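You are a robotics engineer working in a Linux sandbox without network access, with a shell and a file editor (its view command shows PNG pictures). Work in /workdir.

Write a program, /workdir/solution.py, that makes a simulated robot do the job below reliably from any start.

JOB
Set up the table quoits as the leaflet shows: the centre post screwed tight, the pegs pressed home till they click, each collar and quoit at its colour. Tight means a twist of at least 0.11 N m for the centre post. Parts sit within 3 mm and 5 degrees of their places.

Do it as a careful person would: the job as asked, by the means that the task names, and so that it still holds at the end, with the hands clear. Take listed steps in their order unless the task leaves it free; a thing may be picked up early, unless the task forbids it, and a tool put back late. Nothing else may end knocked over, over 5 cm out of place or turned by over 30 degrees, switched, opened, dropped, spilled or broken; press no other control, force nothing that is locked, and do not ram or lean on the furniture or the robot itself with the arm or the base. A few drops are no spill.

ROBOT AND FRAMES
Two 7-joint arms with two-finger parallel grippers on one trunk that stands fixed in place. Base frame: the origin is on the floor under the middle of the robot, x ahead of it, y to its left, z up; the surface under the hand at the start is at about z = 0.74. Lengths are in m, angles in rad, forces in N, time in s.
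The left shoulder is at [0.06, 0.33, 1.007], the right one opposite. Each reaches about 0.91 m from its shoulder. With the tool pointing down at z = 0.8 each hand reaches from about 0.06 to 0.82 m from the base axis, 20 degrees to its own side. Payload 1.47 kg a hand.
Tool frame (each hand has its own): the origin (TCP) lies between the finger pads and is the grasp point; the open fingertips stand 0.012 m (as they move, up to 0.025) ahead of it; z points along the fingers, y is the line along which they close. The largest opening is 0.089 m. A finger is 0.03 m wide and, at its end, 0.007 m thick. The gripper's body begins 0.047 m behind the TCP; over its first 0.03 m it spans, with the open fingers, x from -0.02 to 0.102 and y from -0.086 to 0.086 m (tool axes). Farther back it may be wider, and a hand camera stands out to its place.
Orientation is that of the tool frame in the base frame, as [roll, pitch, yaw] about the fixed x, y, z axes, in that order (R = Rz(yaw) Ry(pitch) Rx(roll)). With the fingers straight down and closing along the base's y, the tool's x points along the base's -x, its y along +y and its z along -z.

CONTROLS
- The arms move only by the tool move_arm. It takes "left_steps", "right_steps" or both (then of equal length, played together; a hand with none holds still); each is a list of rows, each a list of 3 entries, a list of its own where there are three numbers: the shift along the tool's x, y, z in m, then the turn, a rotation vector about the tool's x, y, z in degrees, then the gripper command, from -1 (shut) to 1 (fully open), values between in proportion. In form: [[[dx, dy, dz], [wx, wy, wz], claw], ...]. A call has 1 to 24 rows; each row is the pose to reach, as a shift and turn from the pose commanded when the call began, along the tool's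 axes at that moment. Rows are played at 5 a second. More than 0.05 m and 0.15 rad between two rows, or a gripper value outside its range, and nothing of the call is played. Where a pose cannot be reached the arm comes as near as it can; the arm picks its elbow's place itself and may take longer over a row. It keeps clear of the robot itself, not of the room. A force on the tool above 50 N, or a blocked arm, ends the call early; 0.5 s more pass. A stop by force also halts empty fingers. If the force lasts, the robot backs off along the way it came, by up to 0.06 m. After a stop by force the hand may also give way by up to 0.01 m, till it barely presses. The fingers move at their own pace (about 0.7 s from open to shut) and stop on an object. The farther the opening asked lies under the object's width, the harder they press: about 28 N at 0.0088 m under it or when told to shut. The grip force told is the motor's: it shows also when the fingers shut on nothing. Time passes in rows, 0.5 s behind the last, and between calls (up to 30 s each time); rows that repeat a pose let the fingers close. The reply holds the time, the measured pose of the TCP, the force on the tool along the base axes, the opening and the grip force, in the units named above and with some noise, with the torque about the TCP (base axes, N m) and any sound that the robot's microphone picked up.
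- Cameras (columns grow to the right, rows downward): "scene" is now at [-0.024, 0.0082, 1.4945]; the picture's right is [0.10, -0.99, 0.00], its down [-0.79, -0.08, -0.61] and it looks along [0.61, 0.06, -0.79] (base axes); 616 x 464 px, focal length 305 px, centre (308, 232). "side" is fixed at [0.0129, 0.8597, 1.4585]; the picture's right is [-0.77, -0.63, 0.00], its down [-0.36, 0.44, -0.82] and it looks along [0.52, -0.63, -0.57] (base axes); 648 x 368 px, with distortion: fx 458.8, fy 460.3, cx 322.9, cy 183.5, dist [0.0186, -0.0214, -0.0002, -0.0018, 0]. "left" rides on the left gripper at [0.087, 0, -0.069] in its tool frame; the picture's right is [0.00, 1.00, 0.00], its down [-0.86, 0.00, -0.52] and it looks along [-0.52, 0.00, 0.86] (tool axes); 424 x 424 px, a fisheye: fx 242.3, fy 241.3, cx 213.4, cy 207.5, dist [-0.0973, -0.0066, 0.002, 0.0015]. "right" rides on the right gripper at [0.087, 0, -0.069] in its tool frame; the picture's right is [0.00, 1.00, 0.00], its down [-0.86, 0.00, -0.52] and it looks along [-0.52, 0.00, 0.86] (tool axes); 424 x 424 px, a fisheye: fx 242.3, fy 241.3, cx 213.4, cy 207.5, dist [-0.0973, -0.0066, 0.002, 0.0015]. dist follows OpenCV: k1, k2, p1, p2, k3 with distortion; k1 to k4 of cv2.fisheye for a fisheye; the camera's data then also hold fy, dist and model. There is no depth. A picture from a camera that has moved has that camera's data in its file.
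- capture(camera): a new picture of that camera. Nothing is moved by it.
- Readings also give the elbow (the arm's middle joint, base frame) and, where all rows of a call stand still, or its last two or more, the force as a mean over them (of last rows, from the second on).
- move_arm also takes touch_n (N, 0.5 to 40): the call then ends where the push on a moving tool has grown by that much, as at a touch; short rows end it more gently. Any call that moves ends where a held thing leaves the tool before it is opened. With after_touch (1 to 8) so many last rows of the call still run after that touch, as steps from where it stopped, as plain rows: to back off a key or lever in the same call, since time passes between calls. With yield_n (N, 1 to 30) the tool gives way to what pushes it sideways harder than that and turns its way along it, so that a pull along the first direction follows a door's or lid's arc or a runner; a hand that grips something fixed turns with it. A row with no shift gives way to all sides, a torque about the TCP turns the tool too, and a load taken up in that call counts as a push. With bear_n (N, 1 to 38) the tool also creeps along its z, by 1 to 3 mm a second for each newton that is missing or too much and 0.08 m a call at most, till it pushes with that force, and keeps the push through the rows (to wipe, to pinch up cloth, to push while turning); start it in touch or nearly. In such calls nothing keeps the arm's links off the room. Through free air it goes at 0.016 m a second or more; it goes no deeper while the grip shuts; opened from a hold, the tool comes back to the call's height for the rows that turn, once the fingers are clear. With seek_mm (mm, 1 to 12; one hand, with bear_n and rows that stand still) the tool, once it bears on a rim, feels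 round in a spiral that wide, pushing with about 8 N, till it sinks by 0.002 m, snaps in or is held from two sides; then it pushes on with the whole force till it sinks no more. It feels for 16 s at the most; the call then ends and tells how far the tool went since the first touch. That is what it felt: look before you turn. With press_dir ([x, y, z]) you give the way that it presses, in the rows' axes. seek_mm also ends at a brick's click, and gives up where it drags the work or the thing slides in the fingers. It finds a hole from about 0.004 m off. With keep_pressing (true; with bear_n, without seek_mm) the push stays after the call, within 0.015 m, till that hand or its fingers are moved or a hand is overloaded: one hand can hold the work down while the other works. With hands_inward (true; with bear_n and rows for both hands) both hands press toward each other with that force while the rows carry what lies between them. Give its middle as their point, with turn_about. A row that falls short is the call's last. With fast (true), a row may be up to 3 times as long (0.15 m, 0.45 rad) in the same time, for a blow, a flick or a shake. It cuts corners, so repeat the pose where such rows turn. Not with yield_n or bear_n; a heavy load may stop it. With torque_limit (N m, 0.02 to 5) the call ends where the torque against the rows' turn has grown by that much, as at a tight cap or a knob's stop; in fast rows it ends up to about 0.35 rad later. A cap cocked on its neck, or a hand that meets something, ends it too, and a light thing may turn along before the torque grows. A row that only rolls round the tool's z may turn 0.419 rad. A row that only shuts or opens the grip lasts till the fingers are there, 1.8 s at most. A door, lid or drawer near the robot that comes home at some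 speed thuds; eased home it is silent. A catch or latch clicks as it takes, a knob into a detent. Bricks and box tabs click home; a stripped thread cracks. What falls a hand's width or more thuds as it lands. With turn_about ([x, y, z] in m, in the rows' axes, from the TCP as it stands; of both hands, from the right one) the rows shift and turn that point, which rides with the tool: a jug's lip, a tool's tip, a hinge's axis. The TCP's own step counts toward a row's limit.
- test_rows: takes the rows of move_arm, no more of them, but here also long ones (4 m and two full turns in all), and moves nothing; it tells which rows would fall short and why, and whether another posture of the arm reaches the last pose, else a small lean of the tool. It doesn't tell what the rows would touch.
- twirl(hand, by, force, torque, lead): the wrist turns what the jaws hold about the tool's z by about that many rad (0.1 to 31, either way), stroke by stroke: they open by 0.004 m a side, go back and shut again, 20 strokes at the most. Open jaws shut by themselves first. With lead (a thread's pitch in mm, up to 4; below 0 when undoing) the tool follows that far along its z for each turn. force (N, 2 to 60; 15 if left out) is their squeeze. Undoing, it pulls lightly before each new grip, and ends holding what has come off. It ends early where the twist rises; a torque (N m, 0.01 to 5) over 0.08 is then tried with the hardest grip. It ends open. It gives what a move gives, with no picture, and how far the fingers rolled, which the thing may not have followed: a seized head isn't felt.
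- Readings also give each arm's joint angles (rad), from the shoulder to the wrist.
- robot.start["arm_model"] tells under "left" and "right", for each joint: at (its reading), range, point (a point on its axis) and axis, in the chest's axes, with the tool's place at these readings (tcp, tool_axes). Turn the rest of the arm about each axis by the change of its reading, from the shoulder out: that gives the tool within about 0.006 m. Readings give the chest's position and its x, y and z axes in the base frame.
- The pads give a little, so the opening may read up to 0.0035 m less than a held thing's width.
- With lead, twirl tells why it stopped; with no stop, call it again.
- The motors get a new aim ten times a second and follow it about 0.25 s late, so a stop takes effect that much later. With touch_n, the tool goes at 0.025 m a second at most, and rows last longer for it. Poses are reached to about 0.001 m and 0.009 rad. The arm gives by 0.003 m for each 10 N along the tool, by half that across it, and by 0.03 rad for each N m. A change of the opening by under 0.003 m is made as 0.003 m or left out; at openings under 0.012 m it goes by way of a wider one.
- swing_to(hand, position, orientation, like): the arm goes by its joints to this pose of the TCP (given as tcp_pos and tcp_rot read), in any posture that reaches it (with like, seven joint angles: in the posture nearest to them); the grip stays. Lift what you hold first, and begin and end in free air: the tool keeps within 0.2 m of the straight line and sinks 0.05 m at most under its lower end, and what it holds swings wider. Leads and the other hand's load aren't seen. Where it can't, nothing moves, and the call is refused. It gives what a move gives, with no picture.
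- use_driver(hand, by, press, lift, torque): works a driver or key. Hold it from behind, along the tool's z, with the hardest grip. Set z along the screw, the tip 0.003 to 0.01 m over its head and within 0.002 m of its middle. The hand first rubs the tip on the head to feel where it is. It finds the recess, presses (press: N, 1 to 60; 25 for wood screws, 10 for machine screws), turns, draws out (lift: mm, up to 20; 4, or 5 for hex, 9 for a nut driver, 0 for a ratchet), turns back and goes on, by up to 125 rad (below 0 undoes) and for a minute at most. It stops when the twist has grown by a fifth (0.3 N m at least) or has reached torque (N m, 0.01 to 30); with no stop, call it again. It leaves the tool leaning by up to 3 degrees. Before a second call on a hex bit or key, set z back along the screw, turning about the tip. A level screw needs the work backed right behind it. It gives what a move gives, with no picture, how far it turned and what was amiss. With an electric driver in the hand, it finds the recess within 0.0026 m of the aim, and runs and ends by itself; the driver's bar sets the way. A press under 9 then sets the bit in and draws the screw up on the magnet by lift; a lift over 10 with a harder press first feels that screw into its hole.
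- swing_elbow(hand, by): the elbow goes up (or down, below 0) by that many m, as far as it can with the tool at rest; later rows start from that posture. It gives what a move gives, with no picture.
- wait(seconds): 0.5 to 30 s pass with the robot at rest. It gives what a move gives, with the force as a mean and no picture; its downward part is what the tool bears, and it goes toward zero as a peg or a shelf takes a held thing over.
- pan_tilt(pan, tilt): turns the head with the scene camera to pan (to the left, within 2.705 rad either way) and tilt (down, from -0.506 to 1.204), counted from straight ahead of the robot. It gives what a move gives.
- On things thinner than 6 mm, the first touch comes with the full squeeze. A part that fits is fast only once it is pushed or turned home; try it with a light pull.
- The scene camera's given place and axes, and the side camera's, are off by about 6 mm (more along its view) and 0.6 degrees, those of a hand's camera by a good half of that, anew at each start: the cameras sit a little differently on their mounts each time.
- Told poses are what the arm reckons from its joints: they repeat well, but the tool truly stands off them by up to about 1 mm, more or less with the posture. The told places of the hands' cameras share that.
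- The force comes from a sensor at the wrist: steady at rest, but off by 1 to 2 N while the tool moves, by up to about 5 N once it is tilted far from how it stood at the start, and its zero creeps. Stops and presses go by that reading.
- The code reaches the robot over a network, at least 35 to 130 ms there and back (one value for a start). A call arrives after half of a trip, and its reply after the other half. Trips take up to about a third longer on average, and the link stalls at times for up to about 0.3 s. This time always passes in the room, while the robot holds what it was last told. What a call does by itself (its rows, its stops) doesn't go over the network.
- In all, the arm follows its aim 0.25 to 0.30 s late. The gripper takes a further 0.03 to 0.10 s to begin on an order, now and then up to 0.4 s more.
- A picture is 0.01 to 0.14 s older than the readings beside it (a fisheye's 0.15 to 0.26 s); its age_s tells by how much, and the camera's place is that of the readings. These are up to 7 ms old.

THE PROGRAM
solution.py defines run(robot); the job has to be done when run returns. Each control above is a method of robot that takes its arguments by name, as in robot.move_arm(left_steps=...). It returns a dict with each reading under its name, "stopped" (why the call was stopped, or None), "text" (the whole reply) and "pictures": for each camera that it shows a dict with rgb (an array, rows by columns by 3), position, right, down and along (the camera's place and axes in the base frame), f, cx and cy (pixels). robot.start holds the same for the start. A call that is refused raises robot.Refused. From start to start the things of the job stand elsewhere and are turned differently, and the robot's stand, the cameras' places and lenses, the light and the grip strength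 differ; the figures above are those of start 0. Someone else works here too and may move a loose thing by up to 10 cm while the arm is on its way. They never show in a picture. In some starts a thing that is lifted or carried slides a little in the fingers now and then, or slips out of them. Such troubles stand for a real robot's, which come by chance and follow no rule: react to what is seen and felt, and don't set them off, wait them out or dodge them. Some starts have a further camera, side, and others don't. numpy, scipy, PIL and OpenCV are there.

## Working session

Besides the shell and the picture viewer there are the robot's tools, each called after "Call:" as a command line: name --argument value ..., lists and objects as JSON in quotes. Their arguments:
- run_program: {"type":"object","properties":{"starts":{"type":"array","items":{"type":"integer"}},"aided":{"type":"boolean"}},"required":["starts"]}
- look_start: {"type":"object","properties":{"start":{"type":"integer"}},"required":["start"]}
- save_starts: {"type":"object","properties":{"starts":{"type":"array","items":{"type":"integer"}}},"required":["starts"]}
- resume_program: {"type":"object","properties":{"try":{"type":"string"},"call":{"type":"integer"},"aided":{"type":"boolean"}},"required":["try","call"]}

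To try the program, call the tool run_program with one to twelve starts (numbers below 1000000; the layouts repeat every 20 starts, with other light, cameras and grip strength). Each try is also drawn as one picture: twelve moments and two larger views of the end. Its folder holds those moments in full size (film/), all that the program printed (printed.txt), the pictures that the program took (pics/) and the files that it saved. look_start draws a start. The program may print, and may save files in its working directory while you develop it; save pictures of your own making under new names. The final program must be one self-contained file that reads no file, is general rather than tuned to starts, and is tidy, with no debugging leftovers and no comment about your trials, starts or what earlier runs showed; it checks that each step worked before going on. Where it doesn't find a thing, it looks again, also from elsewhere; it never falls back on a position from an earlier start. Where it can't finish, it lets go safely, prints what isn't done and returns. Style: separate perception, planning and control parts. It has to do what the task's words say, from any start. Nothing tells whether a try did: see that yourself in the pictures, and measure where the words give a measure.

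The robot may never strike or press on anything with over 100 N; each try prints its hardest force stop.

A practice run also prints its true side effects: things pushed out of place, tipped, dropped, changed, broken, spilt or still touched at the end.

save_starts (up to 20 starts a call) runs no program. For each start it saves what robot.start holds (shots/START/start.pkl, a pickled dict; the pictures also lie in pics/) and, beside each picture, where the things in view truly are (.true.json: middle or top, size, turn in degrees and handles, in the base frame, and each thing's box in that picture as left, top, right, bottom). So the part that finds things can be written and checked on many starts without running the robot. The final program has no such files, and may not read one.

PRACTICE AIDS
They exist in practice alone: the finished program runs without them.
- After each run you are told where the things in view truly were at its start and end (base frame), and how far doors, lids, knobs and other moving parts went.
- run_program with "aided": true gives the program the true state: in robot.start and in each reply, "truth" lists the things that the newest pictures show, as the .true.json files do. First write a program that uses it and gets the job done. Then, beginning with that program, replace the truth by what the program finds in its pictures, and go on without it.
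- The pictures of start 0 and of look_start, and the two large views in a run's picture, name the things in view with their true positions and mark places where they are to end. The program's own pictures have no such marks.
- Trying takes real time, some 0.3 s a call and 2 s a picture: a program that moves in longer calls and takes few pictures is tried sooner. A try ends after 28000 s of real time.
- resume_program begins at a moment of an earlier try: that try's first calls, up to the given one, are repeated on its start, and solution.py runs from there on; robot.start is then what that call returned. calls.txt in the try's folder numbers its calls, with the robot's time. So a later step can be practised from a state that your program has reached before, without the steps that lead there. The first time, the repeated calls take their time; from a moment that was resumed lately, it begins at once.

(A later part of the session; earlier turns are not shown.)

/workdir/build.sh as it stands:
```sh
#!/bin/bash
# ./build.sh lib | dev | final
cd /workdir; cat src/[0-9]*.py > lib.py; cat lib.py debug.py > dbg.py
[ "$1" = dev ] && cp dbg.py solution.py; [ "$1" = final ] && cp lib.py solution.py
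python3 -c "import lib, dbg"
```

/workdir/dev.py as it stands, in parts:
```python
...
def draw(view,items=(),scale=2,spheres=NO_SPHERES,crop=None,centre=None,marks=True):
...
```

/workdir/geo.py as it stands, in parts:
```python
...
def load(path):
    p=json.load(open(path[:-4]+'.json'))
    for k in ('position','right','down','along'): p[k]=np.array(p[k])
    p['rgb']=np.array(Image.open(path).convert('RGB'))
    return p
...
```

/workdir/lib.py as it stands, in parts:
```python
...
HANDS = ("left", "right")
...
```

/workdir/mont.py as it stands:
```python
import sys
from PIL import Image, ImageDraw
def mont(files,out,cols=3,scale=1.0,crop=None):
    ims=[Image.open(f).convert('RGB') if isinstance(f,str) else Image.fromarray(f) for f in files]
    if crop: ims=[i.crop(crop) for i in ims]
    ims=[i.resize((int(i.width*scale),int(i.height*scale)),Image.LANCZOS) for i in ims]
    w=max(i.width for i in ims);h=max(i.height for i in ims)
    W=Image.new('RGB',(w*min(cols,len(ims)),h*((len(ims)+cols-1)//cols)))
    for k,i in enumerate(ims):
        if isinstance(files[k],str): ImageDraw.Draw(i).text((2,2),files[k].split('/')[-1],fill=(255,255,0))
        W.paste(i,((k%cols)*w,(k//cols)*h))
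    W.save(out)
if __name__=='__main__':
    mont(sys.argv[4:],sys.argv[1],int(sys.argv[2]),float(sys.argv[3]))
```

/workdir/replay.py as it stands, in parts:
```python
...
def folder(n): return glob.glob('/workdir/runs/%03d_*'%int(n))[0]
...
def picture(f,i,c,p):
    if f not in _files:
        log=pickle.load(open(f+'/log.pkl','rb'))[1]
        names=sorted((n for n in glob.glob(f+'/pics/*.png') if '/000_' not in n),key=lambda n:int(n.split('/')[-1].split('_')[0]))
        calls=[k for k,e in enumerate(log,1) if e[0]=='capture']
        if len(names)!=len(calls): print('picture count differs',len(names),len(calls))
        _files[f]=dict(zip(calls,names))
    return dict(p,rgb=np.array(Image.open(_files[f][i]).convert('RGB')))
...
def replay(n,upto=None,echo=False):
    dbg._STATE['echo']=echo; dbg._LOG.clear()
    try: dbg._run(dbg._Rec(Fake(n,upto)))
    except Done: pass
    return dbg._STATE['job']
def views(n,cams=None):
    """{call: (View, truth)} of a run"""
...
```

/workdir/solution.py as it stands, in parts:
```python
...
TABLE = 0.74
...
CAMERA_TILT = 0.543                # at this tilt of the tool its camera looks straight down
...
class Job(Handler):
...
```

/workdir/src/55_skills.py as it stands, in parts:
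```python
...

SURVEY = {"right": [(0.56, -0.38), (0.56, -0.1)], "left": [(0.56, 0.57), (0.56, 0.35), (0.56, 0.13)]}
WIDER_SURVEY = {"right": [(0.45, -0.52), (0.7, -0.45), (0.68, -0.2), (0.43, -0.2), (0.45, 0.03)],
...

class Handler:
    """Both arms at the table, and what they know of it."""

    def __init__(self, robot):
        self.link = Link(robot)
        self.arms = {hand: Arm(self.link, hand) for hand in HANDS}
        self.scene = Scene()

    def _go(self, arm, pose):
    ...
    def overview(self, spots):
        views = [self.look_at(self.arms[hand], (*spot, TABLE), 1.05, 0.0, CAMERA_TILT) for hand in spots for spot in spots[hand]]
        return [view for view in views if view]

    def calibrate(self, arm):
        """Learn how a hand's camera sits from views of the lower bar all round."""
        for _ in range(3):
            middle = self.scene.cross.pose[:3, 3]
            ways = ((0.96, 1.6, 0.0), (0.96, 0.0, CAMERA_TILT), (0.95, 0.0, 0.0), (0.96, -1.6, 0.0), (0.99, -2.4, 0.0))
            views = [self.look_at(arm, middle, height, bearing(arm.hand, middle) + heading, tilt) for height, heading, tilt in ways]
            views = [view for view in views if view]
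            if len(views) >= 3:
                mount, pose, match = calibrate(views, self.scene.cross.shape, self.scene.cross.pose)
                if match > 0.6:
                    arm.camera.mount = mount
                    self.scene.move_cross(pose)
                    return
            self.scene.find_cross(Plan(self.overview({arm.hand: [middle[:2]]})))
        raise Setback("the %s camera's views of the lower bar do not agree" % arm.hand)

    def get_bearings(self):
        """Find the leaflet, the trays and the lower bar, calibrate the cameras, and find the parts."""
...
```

View /workdir/pics/m.png

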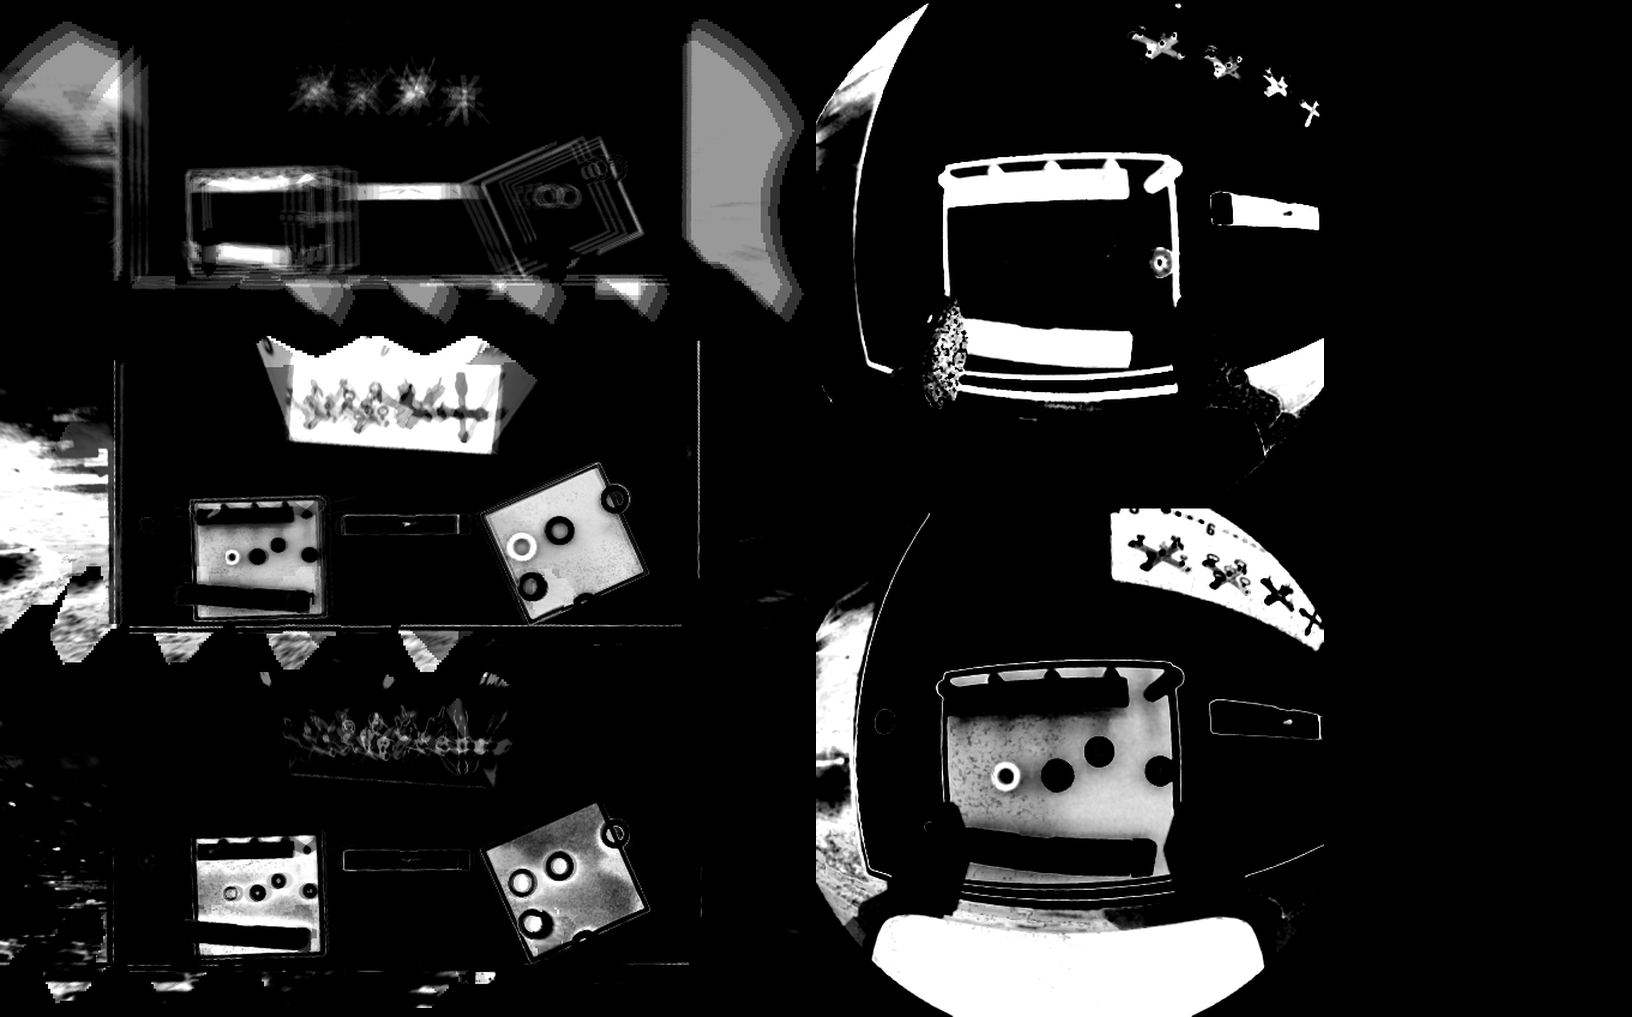

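```bash
cd /workdir && python3 - <<'E'
s=open('src/55_skills.py').read()
a=s.index('SURVEY = '); b=s.index('class Handler')
s=s[:a]+'''# Where the cameras look, as (x, y, tilt). The slanting views show the sticks clear of their rack.
DOWN, SLANT = CAMERA_TILT, CAMERA_TILT + 0.26
SURVEY = {"right": [(0.56, -0.38, DOWN), (0.56, -0.1, DOWN)],
          "left": [(0.6, 0.57, DOWN), (0.54, 0.5, SLANT), (0.62, 0.37, DOWN), (0.54, 0.25, SLANT), (0.56, 0.13, DOWN)]}
WIDER_SURVEY = {"right": [(0.48, -0.52, DOWN), (0.7, -0.45, DOWN), (0.68, -0.2, DOWN), (0.54, -0.2, SLANT), (0.52, 0.03, SLANT)],
                "left": [(0.48, 0.7, DOWN), (0.72, 0.66, DOWN), (0.76, 0.45, DOWN), (0.66, 0.22, DOWN), (0.45, 0.35, DOWN)]}


'''+s[b:]
s=s.replace("(*spot, TABLE), 1.05, 0.0, CAMERA_TILT) for hand in spots for spot in spots[hand]]","(x, y, TABLE), 1.04, 0.0, tilt) for hand in spots for x, y, tilt in spots[hand]]")
s=s.replace("[middle[:2]]","[(*middle[:2], DOWN)]")
open('src/55_skills.py','w').write(s)
E
./build.sh dev; cat >> solution.py <<'E'
def _run(robot):
    j = Job(robot); j.get_bearings()
E
echo ok
```

```text
ok
```

Call:
run_program --starts '[21,22,23,24,25,26,27,28,29,30]' --aided true

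```text
start 21: the program ran to its end; ended at 86 s after 41 calls; force stops 0; side effects: none; picture: runs/013_start21/film.png
truly, at the start (base frame, m): lower cross bar middle [0.655, 0.0, 0.757], turned -90.0 degrees; upper cross bar middle [0.737, 0.463, 0.756], turned -92.0 degrees; red collar middle [0.605, 0.264, 0.754], turned -90.0 degrees; red quoit middle [0.729, -0.421, 0.753], turned -8.0 degrees; blue collar middle [0.659, 0.507, 0.746], turned -65.0 degrees; blue quoit middle [0.493, -0.274, 0.753], turned -95.0 degrees; yellow collar middle [0.582, 0.208, 0.754], turned -113.0 degrees; yellow quoit middle [0.623, -0.363, 0.753], turned -82.0 degrees; green collar middle [0.604, 0.318, 0.754], turned -90.0 degrees; green quoit middle [0.51, -0.364, 0.753], turned -139.0 degrees; white collar middle [0.627, 0.372, 0.754], turned 28.0 degrees; white quoit middle [0.603, -0.254, 0.753], turned 96.0 degrees; centre post middle [0.69, 0.213, 0.79], turned -90.0 degrees; peg middle [0.688, 0.418, 0.788], turned -90.0 degrees; peg middle [0.689, 0.368, 0.788], turned -90.0 degrees; peg middle [0.689, 0.318, 0.788], turned -90.0 degrees
truly, at the end (base frame, m): lower cross bar middle [0.655, 0.0, 0.757], turned -90.0 degrees; upper cross bar middle [0.737, 0.463, 0.756], turned -92.0 degrees; red collar middle [0.605, 0.264, 0.754], turned -90.0 degrees; red quoit middle [0.729, -0.421, 0.753], turned -8.0 degrees; blue collar middle [0.659, 0.507, 0.746], turned -65.0 degrees; blue quoit middle [0.493, -0.274, 0.753], turned -95.0 degrees; yellow collar middle [0.582, 0.208, 0.754], turned -113.0 degrees; yellow quoit middle [0.623, -0.363, 0.753], turned -82.0 degrees; green collar middle [0.604, 0.318, 0.754], turned -90.0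 degrees; green quoit middle [0.51, -0.364, 0.753], turned -139.0 degrees; white collar middle [0.627, 0.372, 0.754], turned 28.0 degrees; white quoit middle [0.603, -0.254, 0.753], turned 96.0 degrees; centre post middle [0.69, 0.213, 0.79], turned -90.0 degrees; peg middle [0.688, 0.418, 0.788], turned -90.0 degrees; peg middle [0.689, 0.368, 0.788], turned -90.0 degrees; peg middle [0.689, 0.318, 0.788], turned -90.0 degrees
calls 41 t 85.4 cpu 12

start 22: the program ran to its end; ended at 87 s after 41 calls; force stops 0; side effects: none; picture: runs/013_start22/film.png
truly, at the start (base frame, m): lower cross bar middle [0.655, 0.15, 0.757], turned -90.0 degrees; upper cross bar middle [0.512, 0.483, 0.758], turned -100.0 degrees; red collar middle [0.586, 0.415, 0.754], turned -100.0 degrees; red quoit middle [0.631, -0.277, 0.753], turned 76.0 degrees; blue collar middle [0.571, 0.684, 0.746], turned 123.0 degrees; blue quoit middle [0.557, -0.085, 0.753], turned -29.0 degrees; yellow collar middle [0.576, 0.361, 0.754], turned -100.0 degrees; yellow quoit middle [0.655, -0.186, 0.753], turned -22.0 degrees; green collar middle [0.595, 0.468, 0.754], turned -100.0 degrees; green quoit middle [0.531, -0.204, 0.753], turned -52.0 degrees; white collar middle [0.605, 0.521, 0.754], turned -100.0 degrees; white quoit middle [0.694, -0.067, 0.753], turned 128.0 degrees; centre post middle [0.66, 0.349, 0.79], turned -100.0 degrees; peg middle [0.697, 0.551, 0.788], turned -100.0 degrees; peg middle [0.688, 0.502, 0.788], turned -100.0 degrees; peg middle [0.679, 0.453, 0.788], turned -100.0 degrees
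truly, at the end (base frame, m): lower cross bar middle [0.655, 0.15, 0.757], turned -90.0 degrees; upper cross bar middle [0.512, 0.483, 0.758], turned -100.0 degrees; red collar middle [0.586, 0.415, 0.754], turned -100.0 degrees; red quoit middle [0.631, -0.277, 0.753], turned 76.0 degrees; blue collar middle [0.571, 0.684, 0.746], turned 123.0 degrees; blue quoit middle [0.557, -0.085, 0.753], turned -29.0 degrees; yellow collar middle [0.576, 0.361, 0.754], turned -100.0 degrees; yellow quoit middle [0.655, -0.186, 0.753], turned -22.0 degrees; green collar middle [0.595, 0.468, 0.754], turned -100.0 degrees; green quoit middle [0.531, -0.204, 0.753], turned -52.0 degrees; white collar middle [0.605, 0.521, 0.754], turned -100.0 degrees; white quoit middle [0.694, -0.067, 0.753], turned 128.0 degrees; centre post middle [0.66, 0.349, 0.79], turned -100.0 degrees; peg middle [0.697, 0.551, 0.788], turned -100.0 degrees; peg middle [0.688, 0.502, 0.788], turned -100.0 degrees; peg middle [0.679, 0.453, 0.788], turned -100.0 degrees
calls 41 t 86.7 cpu 13

start 23: the program ran to its end; ended at 85 s after 41 calls; force stops 0; side effects: none; picture: runs/013_start23/film.png
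truly, at the start (base frame, m): lower cross bar middle [0.655, 0.1, 0.757], turned -90.0 degrees; upper cross bar middle [0.531, 0.407, 0.758], turned -88.0 degrees; red collar middle [0.586, 0.36, 0.754], turned 30.0 degrees; red quoit middle [0.618, -0.368, 0.753], turned -52.0 degrees; blue collar middle [0.602, 0.592, 0.746], turned -9.0 degrees; blue quoit middle [0.475, -0.174, 0.753], turned -74.0 degrees; yellow collar middle [0.645, 0.297, 0.754], turned -61.0 degrees; yellow quoit middle [0.631, -0.228, 0.753], turned 54.0 degrees; green collar middle [0.616, 0.409, 0.754], turned -88.0 degrees; green quoit middle [0.535, -0.253, 0.753], turned -81.0 degrees; white collar middle [0.641, 0.459, 0.754], turned -121.0 degrees; white quoit middle [0.586, -0.145, 0.753], turned 8.0 degrees; centre post middle [0.704, 0.307, 0.79], turned -88.0 degrees; peg middle [0.697, 0.512, 0.788], turned -88.0 degrees; peg middle [0.699, 0.462, 0.788], turned -88.0 degrees; peg middle [0.701, 0.412, 0.788], turned -88.0 degrees
truly, at the end (base frame, m): lower cross bar middle [0.655, 0.1, 0.757], turned -90.0 degrees; upper cross bar middle [0.531, 0.407, 0.758], turned -88.0 degrees; red collar middle [0.586, 0.36, 0.754], turned 30.0 degrees; red quoit middle [0.618, -0.368, 0.753], turned -52.0 degrees; blue collar middle [0.602, 0.592, 0.746], turned -9.0 degrees; blue quoit middle [0.475, -0.174, 0.753], turned -74.0 degrees; yellow collar middle [0.645, 0.297, 0.754], turned -61.0 degrees; yellow quoit middle [0.631, -0.228, 0.753], turned 54.0 degrees; green collar middle [0.616, 0.409, 0.754], turned -88.0 degrees; green quoit middle [0.535, -0.253, 0.753], turned -81.0 degrees; white collar middle [0.641, 0.459, 0.754], turned -121.0 degrees; white quoit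 middle [0.586, -0.145, 0.753], turned 8.0 degrees; centre post middle [0.704, 0.307, 0.79], turned -88.0 degrees; peg middle [0.697, 0.512, 0.788], turned -88.0 degrees; peg middle [0.699, 0.462, 0.788], turned -88.0 degrees; peg middle [0.701, 0.412, 0.788], turned -88.0 degrees
calls 41 t 84.6 cpu 13

start 24: the program ran to its end; ended at 84 s after 41 calls; force stops 0; side effects: none; picture: runs/013_start24/film.png
truly, at the start (base frame, m): lower cross bar middle [0.605, 0.05, 0.757], turned -90.0 degrees; upper cross bar middle [0.437, 0.391, 0.756], turned -105.0 degrees; red collar middle [0.577, 0.307, 0.754], turned -97.0 degrees; red quoit middle [0.587, -0.358, 0.753], turned -46.0 degrees; blue collar middle [0.636, 0.573, 0.746], turned 79.0 degrees; blue quoit middle [0.515, -0.18, 0.753], turned -89.0 degrees; yellow collar middle [0.571, 0.254, 0.754], turned -97.0 degrees; yellow quoit middle [0.606, -0.264, 0.753], turned -89.0 degrees; green collar middle [0.583, 0.361, 0.754], turned -97.0 degrees; green quoit middle [0.43, -0.205, 0.751], turned 40.0 degrees; white collar middle [0.59, 0.415, 0.754], turned -97.0 degrees; white quoit middle [0.605, -0.179, 0.753], turned -89.0 degrees; centre post middle [0.655, 0.247, 0.79], turned -97.0 degrees; peg middle [0.68, 0.45, 0.788], turned -97.0 degrees; peg middle [0.674, 0.401, 0.788], turned -97.0 degrees; peg middle [0.668, 0.351, 0.788], turned -97.0 degrees
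truly, at the end (base frame, m): lower cross bar middle [0.605, 0.05, 0.757], turned -90.0 degrees; upper cross bar middle [0.437, 0.391, 0.756], turned -105.0 degrees; red collar middle [0.577, 0.307, 0.754], turned -97.0 degrees; red quoit middle [0.587, -0.358, 0.753], turned -46.0 degrees; blue collar middle [0.636, 0.573, 0.746], turned 79.0 degrees; blue quoit middle [0.515, -0.18, 0.753], turned -89.0 degrees; yellow collar middle [0.571, 0.254, 0.754], turned -97.0 degrees; yellow quoit middle [0.606, -0.264, 0.753], turned -89.0 degrees; green collar middle [0.583, 0.361, 0.754], turned -97.0 degrees; green quoit middle [0.43, -0.205, 0.751], turned 40.0 degrees; white collar middle [0.59, 0.415, 0.754], turned -97.0 degrees; white quoit middle [0.605, -0.179, 0.753], turned -89.0 degrees; centre post middle [0.655, 0.247, 0.79], turned -97.0 degrees; peg middle [0.68, 0.45, 0.788], turned -97.0 degrees; peg middle [0.674, 0.401, 0.788], turned -97.0 degrees; peg middle [0.668, 0.351, 0.788], turned -97.0 degrees
calls 41 t 84.0 cpu 12

start 25: the program ran to its end; ended at 84 s after 41 calls; force stops 0; side effects: none; picture: runs/013_start25/film.png
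truly, at the start (base frame, m): lower cross bar middle [0.655, 0.1, 0.757], turned -90.0 degrees; upper cross bar middle [0.471, 0.402, 0.756], turned -93.0 degrees; red collar middle [0.651, 0.36, 0.754], turned -126.0 degrees; red quoit middle [0.671, -0.301, 0.753], turned -8.0 degrees; blue collar middle [0.591, 0.542, 0.754], turned -73.0 degrees; blue quoit middle [0.53, -0.138, 0.753], turned 105.0 degrees; yellow collar middle [0.637, 0.286, 0.754], turned 86.0 degrees; yellow quoit middle [0.649, -0.217, 0.753], turned -92.0 degrees; green collar middle [0.614, 0.415, 0.754], turned -90.0 degrees; green quoit middle [0.5, -0.248, 0.753], turned -40.0 degrees; white collar middle [0.614, 0.469, 0.754], turned -90.0 degrees; white quoit middle [0.677, -0.131, 0.753], turned 117.0 degrees; centre post middle [0.698, 0.31, 0.79], turned -90.0 degrees; peg middle [0.699, 0.515, 0.788], turned -90.0 degrees; peg middle [0.699, 0.465, 0.788], turned -90.0 degrees; peg middle [0.699, 0.415, 0.788], turned -90.0 degrees
truly, at the end (base frame, m): lower cross bar middle [0.655, 0.1, 0.757], turned -90.0 degrees; upper cross bar middle [0.471, 0.402, 0.756], turned -93.0 degrees; red collar middle [0.651, 0.36, 0.754], turned -126.0 degrees; red quoit middle [0.671, -0.301, 0.753], turned -8.0 degrees; blue collar middle [0.591, 0.542, 0.754], turned -73.0 degrees; blue quoit middle [0.53, -0.138, 0.753], turned 105.0 degrees; yellow collar middle [0.637, 0.286, 0.754], turned 86.0 degrees; yellow quoit middle [0.649, -0.217, 0.753], turned -92.0 degrees; green collar middle [0.614, 0.415, 0.754], turned -90.0 degrees; green quoit middle [0.5, -0.248, 0.753], turned -40.0 degrees; white collar middle [0.614, 0.469, 0.754], turned -90.0 degrees; white quoit middle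 [0.677, -0.131, 0.753], turned 117.0 degrees; centre post middle [0.698, 0.31, 0.79], turned -90.0 degrees; peg middle [0.699, 0.515, 0.788], turned -90.0 degrees; peg middle [0.699, 0.465, 0.788], turned -90.0 degrees; peg middle [0.699, 0.415, 0.788], turned -90.0 degrees
calls 41 t 83.5 cpu 12

start 26: the program ran to its end; ended at 86 s after 41 calls; force stops 0; side effects: none; picture: runs/013_start26/film.png
truly, at the start (base frame, m): lower cross bar middle [0.605, 0.1, 0.757], turned -90.0 degrees; upper cross bar middle [0.475, 0.415, 0.758], turned -90.0 degrees; red collar middle [0.56, 0.361, 0.754], turned -90.0 degrees; red quoit middle [0.64, -0.392, 0.745], turned 91.0 degrees; blue collar middle [0.506, 0.595, 0.746], turned 39.0 degrees; blue quoit middle [0.495, -0.104, 0.753], turned 24.0 degrees; yellow collar middle [0.604, 0.307, 0.754], turned 150.0 degrees; yellow quoit middle [0.603, -0.231, 0.753], turned 3.0 degrees; green collar middle [0.56, 0.415, 0.754], turned -90.0 degrees; green quoit middle [0.404, -0.208, 0.75], turned -126.0 degrees; white collar middle [0.56, 0.469, 0.754], turned -90.0 degrees; white quoit middle [0.589, -0.102, 0.753], turned 37.0 degrees; centre post middle [0.645, 0.31, 0.79], turned -90.0 degrees; peg middle [0.645, 0.515, 0.788], turned -90.0 degrees; peg middle [0.645, 0.465, 0.788], turned -90.0 degrees; peg middle [0.645, 0.415, 0.788], turned -90.0 degrees
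truly, at the end (base frame, m): lower cross bar middle [0.605, 0.1, 0.757], turned -90.0 degrees; upper cross bar middle [0.475, 0.415, 0.758], turned -90.0 degrees; red collar middle [0.56, 0.361, 0.754], turned -90.0 degrees; red quoit middle [0.64, -0.392, 0.745], turned 91.0 degrees; blue collar middle [0.506, 0.595, 0.746], turned 39.0 degrees; blue quoit middle [0.495, -0.104, 0.753], turned 24.0 degrees; yellow collar middle [0.604, 0.307, 0.754], turned 150.0 degrees; yellow quoit middle [0.603, -0.231, 0.753], turned 3.0 degrees; green collar middle [0.56, 0.415, 0.754], turned -90.0 degrees; green quoit middle [0.404, -0.208, 0.75], turned -126.0 degrees; white collar middle [0.56, 0.469, 0.754], turned -90.0 degrees; white quoit middle [0.589, -0.102, 0.753], turned 37.0 degrees; centre post middle [0.645, 0.31, 0.79], turned -90.0 degrees; peg middle [0.645, 0.515, 0.788], turned -90.0 degrees; peg middle [0.645, 0.465, 0.788], turned -90.0 degrees; peg middle [0.645, 0.415, 0.788], turned -90.0 degrees
calls 41 t 86.3 cpu 13

start 27: the program ran to its end; ended at 85 s after 41 calls; force stops 0; side effects: none; picture: runs/013_start27/film.png
truly, at the start (base frame, m): lower cross bar middle [0.605, 0.05, 0.757], turned -90.0 degrees; upper cross bar middle [0.438, 0.38, 0.758], turned -97.0 degrees; red collar middle [0.601, 0.312, 0.754], turned -20.0 degrees; red quoit middle [0.594, -0.389, 0.753], turned -160.0 degrees; blue collar middle [0.623, 0.572, 0.746], turned -174.0 degrees; blue quoit middle [0.487, -0.272, 0.753], turned 77.0 degrees; yellow collar middle [0.603, 0.247, 0.754], turned 158.0 degrees; yellow quoit middle [0.581, -0.294, 0.753], turned -93.0 degrees; green collar middle [0.573, 0.371, 0.754], turned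 156.0 degrees; green quoit middle [0.456, -0.359, 0.753], turned 95.0 degrees; white collar middle [0.56, 0.419, 0.754], turned -90.0 degrees; white quoit middle [0.619, -0.216, 0.753], turned -30.0 degrees; centre post middle [0.645, 0.26, 0.79], turned -90.0 degrees; peg middle [0.645, 0.465, 0.788], turned -90.0 degrees; peg middle [0.645, 0.415, 0.788], turned -90.0 degrees; peg middle [0.645, 0.365, 0.788], turned -90.0 degrees
truly, at the end (base frame, m): lower cross bar middle [0.605, 0.05, 0.757], turned -90.0 degrees; upper cross bar middle [0.438, 0.38, 0.758], turned -97.0 degrees; red collar middle [0.601, 0.312, 0.754], turned -20.0 degrees; red quoit middle [0.594, -0.389, 0.753], turned -160.0 degrees; blue collar middle [0.623, 0.572, 0.746], turned -174.0 degrees; blue quoit middle [0.487, -0.272, 0.753], turned 77.0 degrees; yellow collar middle [0.603, 0.247, 0.754], turned 158.0 degrees; yellow quoit middle [0.581, -0.294, 0.753], turned -93.0 degrees; green collar middle [0.573, 0.371, 0.754], turned 156.0 degrees; green quoit middle [0.456, -0.359, 0.753], turned 95.0 degrees; white collar middle [0.56, 0.419, 0.754], turned -90.0 degrees; white quoit middle [0.619, -0.216, 0.753], turned -30.0 degrees; centre post middle [0.645, 0.26, 0.79], turned -90.0 degrees; peg middle [0.645, 0.465, 0.788], turned -90.0 degrees; peg middle [0.645, 0.415, 0.788], turned -90.0 degrees; peg middle [0.645, 0.365, 0.788], turned -90.0 degrees
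calls 41 t 85.1 cpu 13

start 28: the program ran to its end; ended at 84 s after 41 calls; force stops 0; side effects: none; picture: runs/013_start28/film.png
truly, at the start (base frame, m): lower cross bar middle [0.605, 0.1, 0.757], turned -90.0 degrees; upper cross bar middle [0.437, 0.508, 0.758], turned 103.0 degrees; red collar middle [0.537, 0.361, 0.754], turned -95.0 degrees; red quoit middle [0.536, -0.326, 0.753], turned 135.0 degrees; blue collar middle [0.632, 0.609, 0.746], turned -86.0 degrees; blue quoit middle [0.487, -0.121, 0.753], turned 142.0 degrees; yellow collar middle [0.502, 0.287, 0.754], turned -131.0 degrees; yellow quoit middle [0.603, -0.205, 0.753], turned -86.0 degrees; green collar middle [0.542, 0.415, 0.754], turned -95.0 degrees; green quoit middle [0.429, -0.248, 0.753], turned 76.0 degrees; white collar middle [0.546, 0.469, 0.754], turned -95.0 degrees; white quoit middle [0.575, -0.104, 0.753], turned 75.0 degrees; centre post middle [0.618, 0.303, 0.79], turned -95.0 degrees; peg middle [0.635, 0.507, 0.788], turned -95.0 degrees; peg middle [0.631, 0.458, 0.788], turned -95.0 degrees; peg middle [0.627, 0.408, 0.788], turned -95.0 degrees
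truly, at the end (base frame, m): lower cross bar middle [0.605, 0.1, 0.757], turned -90.0 degrees; upper cross bar middle [0.437, 0.508, 0.758], turned 103.0 degrees; red collar middle [0.537, 0.361, 0.754], turned -95.0 degrees; red quoit middle [0.536, -0.326, 0.753], turned 135.0 degrees; blue collar middle [0.632, 0.609, 0.746], turned -86.0 degrees; blue quoit middle [0.487, -0.121, 0.753], turned 142.0 degrees; yellow collar middle [0.502, 0.287, 0.754], turned -131.0 degrees; yellow quoit middle [0.603, -0.205, 0.753], turned -86.0 degrees; green collar middle [0.542, 0.415, 0.754], turned -95.0 degrees; green quoit middle [0.429, -0.248, 0.753], turned 76.0 degrees; white collar middle [0.546, 0.469, 0.754], turned -95.0 degrees; white quoit middle [0.575, -0.104, 0.753], turned 75.0 degrees; centre post middle [0.618, 0.303, 0.79], turned -95.0 degrees; peg middle [0.635, 0.507, 0.788], turned -95.0 degrees; peg middle [0.631, 0.458, 0.788], turned -95.0 degrees; peg middle [0.627, 0.408, 0.788], turned -95.0 degrees
calls 41 t 84.4 cpu 13

start 29: the program ran to its end; ended at 84 s after 41 calls; force stops 0; side effects: none; picture: runs/013_start29/film.png
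truly, at the start (base frame, m): lower cross bar middle [0.605, 0.05, 0.757], turned -90.0 degrees; upper cross bar middle [0.58, 0.581, 0.75], turned -2.0 degrees; red collar middle [0.602, 0.336, 0.754], turned 93.0 degrees; red quoit middle [0.633, -0.412, 0.751], turned 126.0 degrees; blue collar middle [0.501, 0.459, 0.754], turned -144.0 degrees; blue quoit middle [0.492, -0.166, 0.753], turned -179.0 degrees; yellow collar middle [0.574, 0.23, 0.754], turned 46.0 degrees; yellow quoit middle [0.611, -0.303, 0.753], turned 124.0 degrees; green collar middle [0.521, 0.358, 0.754], turned -153.0 degrees; green quoit middle [0.489, -0.256, 0.753], turned 17.0 degrees; white collar middle [0.585, 0.404, 0.754], turned -17.0 degrees; white quoit middle [0.622, -0.157, 0.753], turned -77.0 degrees; centre post middle [0.646, 0.253, 0.79], turned -87.0 degrees; peg middle [0.634, 0.457, 0.788], turned -87.0 degrees; peg middle [0.637, 0.408, 0.788], turned -87.0 degrees; peg middle [0.64, 0.358, 0.788], turned -87.0 degrees
truly, at the end (base frame, m): lower cross bar middle [0.605, 0.05, 0.757], turned -90.0 degrees; upper cross bar middle [0.58, 0.581, 0.75], turned -2.0 degrees; red collar middle [0.602, 0.336, 0.754], turned 93.0 degrees; red quoit middle [0.633, -0.412, 0.751], turned 126.0 degrees; blue collar middle [0.501, 0.459, 0.754], turned -144.0 degrees; blue quoit middle [0.492, -0.166, 0.753], turned -179.0 degrees; yellow collar middle [0.574, 0.23, 0.754], turned 46.0 degrees; yellow quoit middle [0.611, -0.303, 0.753], turned 124.0 degrees; green collar middle [0.521, 0.358, 0.754], turned -153.0 degrees; green quoit middle [0.489, -0.256, 0.753], turned 17.0 degrees; white collar middle [0.585, 0.404, 0.754], turned -17.0 degrees; white quoit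 middle [0.622, -0.157, 0.753], turned -77.0 degrees; centre post middle [0.646, 0.253, 0.79], turned -87.0 degrees; peg middle [0.634, 0.457, 0.788], turned -87.0 degrees; peg middle [0.637, 0.408, 0.788], turned -87.0 degrees; peg middle [0.64, 0.358, 0.788], turned -87.0 degrees
calls 41 t 84.1 cpu 13

start 30: the program ran to its end; ended at 92 s after 42 calls; force stops 0; side effects: none; picture: runs/013_start30/film.png
truly, at the start (base frame, m): lower cross bar middle [0.705, 0.1, 0.757], turned -90.0 degrees; upper cross bar middle [0.824, 0.433, 0.75], turned -90.0 degrees; red collar middle [0.655, 0.378, 0.754], turned -83.0 degrees; red quoit middle [0.702, -0.371, 0.753], turned 29.0 degrees; blue collar middle [0.749, 0.638, 0.746], turned -44.0 degrees; blue quoit middle [0.589, -0.142, 0.753], turned -78.0 degrees; yellow collar middle [0.662, 0.325, 0.754], turned -83.0 degrees; yellow quoit middle [0.699, -0.266, 0.753], turned -111.0 degrees; green collar middle [0.648, 0.432, 0.754], turned -83.0 degrees; green quoit middle [0.585, -0.252, 0.753], turned 36.0 degrees; white collar middle [0.597, 0.473, 0.754], turned -106.0 degrees; white quoit middle [0.755, -0.17, 0.753], turned -38.0 degrees; centre post middle [0.746, 0.339, 0.79], turned -83.0 degrees; peg middle [0.72, 0.542, 0.788], turned -83.0 degrees; peg middle [0.726, 0.492, 0.788], turned -83.0 degrees; peg middle [0.732, 0.443, 0.788], turned -83.0 degrees
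truly, at the end (base frame, m): lower cross bar middle [0.705, 0.1, 0.757], turned -90.0 degrees; upper cross bar middle [0.824, 0.433, 0.75], turned -90.0 degrees; red collar middle [0.655, 0.378, 0.754], turned -83.0 degrees; red quoit middle [0.702, -0.371, 0.753], turned 29.0 degrees; blue collar middle [0.749, 0.638, 0.746], turned -44.0 degrees; blue quoit middle [0.589, -0.142, 0.753], turned -78.0 degrees; yellow collar middle [0.662, 0.325, 0.754], turned -83.0 degrees; yellow quoit middle [0.699, -0.266, 0.753], turned -111.0 degrees; green collar middle [0.648, 0.432, 0.754], turned -83.0 degrees; green quoit middle [0.585, -0.252, 0.753], turned 36.0 degrees; white collar middle [0.597, 0.473, 0.754], turned -106.0 degrees; white quoit middle [0.755, -0.17, 0.753], turned -38.0 degrees; centre post middle [0.746, 0.339, 0.79], turned -83.0 degrees; peg middle [0.72, 0.542, 0.788], turned -83.0 degrees; peg middle [0.726, 0.492, 0.788], turned -83.0 degrees; peg middle [0.732, 0.443, 0.788], turned -83.0 degrees
calls 42 t 91.8 cpu 13
```

```bash
cd /workdir && sed -i "s|^def folder(n): .*|def folder(n): return glob.glob('/workdir/runs/'+(n.replace('_','_start').rjust(0) if isinstance(n,str) and '_' in n else '%03d_*'%int(n)))[0]|" replay.py && grep -h -E "calib|leaflet|SETB" runs/013_*/trace.txt | cut -c1-150 | awk 'NR%4!=1' && cat > mk.py <<'E'
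"""cache survey views of runs: mk.py 013_21 ..."""
from dev import *
for n in sys.argv[1:]:
    log=pickle.load(open(folder(n)+'/log.pkl','rb'))[1]
    caps=[k for k,e in enumerate(log,1) if e[0]=='capture']
    j=replay(n,caps[16]); V=views(n,{h:j.arms[h].camera for h in HANDS})
    vs=[V[i] for i in caps[:7]]
    T={}
    for v in vs:
        for t in v.truth or []: T[(t['name'],tuple(t['centre']))]=t
    pickle.dump((vs,list(T.values()),[V[i] for i in caps[7:17]]),open('cache/%s.pkl'%n,'wb'))
E
mkdir -p cache; (python3 mk.py 013_2{1,2,3,4,5} & python3 mk.py 013_2{6,7,8,9} 013_30; wait); python3 - <<'E'
from dev import *
D=[pickle.load(open(f,'rb')) for f in sorted(glob.glob('cache/013*'))]
mont([draw(d[0][3],scale=1) for d in D]+[draw(D[9][0][i],scale=1) for i in (1,4)],'pics/m.png',4,0.9)
E
```

```text
29 t59   calib 5 [ 0.9 -4.   4.1] [0.5 0.7 1.7] [0.6557 0.0004 0.75  ] y0.2 l0.0 0.89 | err [0.7 0.4 0. ] y-90.0 T0
41 t85   calib 5 [-0.7 -1.7 -5.1] [-5.   7.5  1. ] [0.6541 0.0007 0.75  ] y0.1 l0.0 0.85 | err [-0.9  0.7  0. ] y-90.0 T0
41 t85   leaflet [ 0.84  -0.205  0.74 ] [0.924 0.235 1.02 ] trays 0.070
29 t60   calib 5 [-2.6  7.5  0.3] [ 1.4 -1.5 -1.3] [0.6559 0.1492 0.75  ] y-0.3 l0.0 0.92 | err [ 0.9 -0.8 -0. ] y-90.0 T0
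41 t87   calib 5 [-0.7  2.5 -0.4] [-2.1 -5.2  1.6] [0.6559 0.1495 0.75  ] y-0.2 l0.0 0.90 | err [ 0.9 -0.5 -0. ] y-90.0 T0
41 t87   leaflet [ 0.8275 -0.0625  0.74  ] [0.9115 0.1975 1.02  ] trays 0.118
29 t58   calib 5 [-0.1  0.3 -0.5] [-0.4  1.9  2.1] [0.6543 0.1003 0.75  ] y-0.1 l0.0 0.86 | err [-0.7  0.3 -0. ] y-90.0 T0
41 t85   calib 5 [ 2.6  0.6 -7.1] [ 0.6 11.4  1.5] [0.6552 0.1008 0.75  ] y0.0 l0.0 0.83 | err [0.2 0.8 0. ] y-90.0 T0
41 t85   leaflet [ 0.845 -0.085  0.74 ] [0.929 0.355 1.02 ] trays 0.125
29 t58   calib 5 [ 0.2 -0.  -1.3] [-7.2  1.5  4.9] [0.6039 0.0502 0.75  ] y0.0 l0.0 0.85 | err [-1.1  0.2 -0. ] y-90.0 T0
41 t84   calib 5 [ -1.8   0.3 -11.6] [-0.3  4.6  3.6] [0.6039 0.0505 0.75  ] y0.0 l0.0 0.91 | err [-1.1  0.5 -0. ] y-90.0 T0
41 t84   leaflet [ 0.7675 -0.1275  0.74  ] [0.8515 0.3125 1.02  ] trays 0.128
29 t57   calib 5 [ 2.6 -0.7  4.6] [ 3.9 -1.2 -2.1] [0.654  0.1003 0.75  ] y0.1 l0.0 0.85 | err [-1.   0.3 -0. ] y-90.0 T0
41 t84   calib 5 [2.2 0.2 3.3] [-0.8  3.   5.4] [0.6546 0.1002 0.75  ] y0.2 l0.0 0.82 | err [-0.4  0.2  0. ] y-90.0 T0
41 t84   leaflet [ 0.8275 -0.0775  0.74  ] [0.9115 0.3625 1.02  ] trays 0.190
29 t58   calib 5 [-2.4  1.  -2.3] [1.6 3.7 3.5] [0.6042 0.1002 0.75  ] y-0.0 l0.0 0.85 | err [-0.8  0.2 -0. ] y-90.0 T0
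41 t86   calib 5 [-0.2  0.2  1.1] [1.7 6.  1.3] [0.6059 0.0999 0.75  ] y-0.2 l0.0 0.93 | err [ 0.9 -0.1  0. ] y-90.0 T0
41 t86   leaflet [ 0.8075 -0.0675  0.74  ] [0.8915 0.3725 1.02  ] trays 0.126
29 t59   calib 5 [ 0.6 -1.4 10. ] [9.8 5.4 3.2] [0.6056 0.0507 0.75  ] y0.0 l0.0 0.88 | err [ 0.6  0.7 -0. ] y-90.0 T0
41 t85   calib 5 [-0.9 -0.5 -2.3] [ 0.1  2.1 -0.9] [0.6052 0.05   0.75  ] y0.0 l0.0 0.92 | err [ 0.2  0.  -0. ] y-90.0 T0
41 t85   leaflet [ 0.825 -0.13   0.74 ] [0.909 0.31  1.02 ] trays 0.141
29 t58   calib 5 [ 2.6  0.  -0.4] [3.2 5.  0.9] [0.6048 0.0995 0.75  ] y-0.1 l0.0 0.87 | err [-0.2 -0.5  0. ] y-90.0 T0
41 t84   calib 5 [-0.4 -0.2  3.5] [ 1.2  2.5 -1.9] [0.6044 0.0999 0.75  ] y-0.0 l0.0 0.93 | err [-0.6 -0.1  0. ] y-90.0 T0
41 t84   leaflet [ 0.7625 -0.1575  0.74  ] [0.8465 0.2825 1.02  ] trays 0.142
29 t58   calib 5 [-0.2  0.8  2.4] [ 1.   1.  -2.4] [0.6052 0.0498 0.75  ] y-0.0 l0.0 0.85 | err [ 0.2 -0.2 -0. ] y-90.0 T0
41 t84   calib 5 [-1.9 -2.  -7.5] [-1.4  0.6  2.7] [0.6047 0.0497 0.75  ] y0.1 l0.0 0.90 | err [-0.3 -0.3 -0. ] y-90.0 T0
41 t84   leaflet [ 0.815 -0.135  0.74 ] [0.899 0.305 1.02 ] trays 0.141
29 t60   calib 5 [1.  6.4 0.8] [5.  2.7 0.3] [0.7038 0.1007 0.75  ] y0.2 l0.0 0.86 | err [-1.2  0.7 -0. ] y-90.0 T0
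42 t92   calib 5 [ 0.1  1.8 -0.9] [-2.7  9.6 -1.6] [0.7039 0.1004 0.75  ] y0.2 l0.0 0.89 | err [-1.1  0.4 -0. ] y-90.0 T0
42 t92   leaflet [ 0.6125 -0.3925  0.74  ] [ 0.6965 -0.0925  1.02  ] trays 0.000
```

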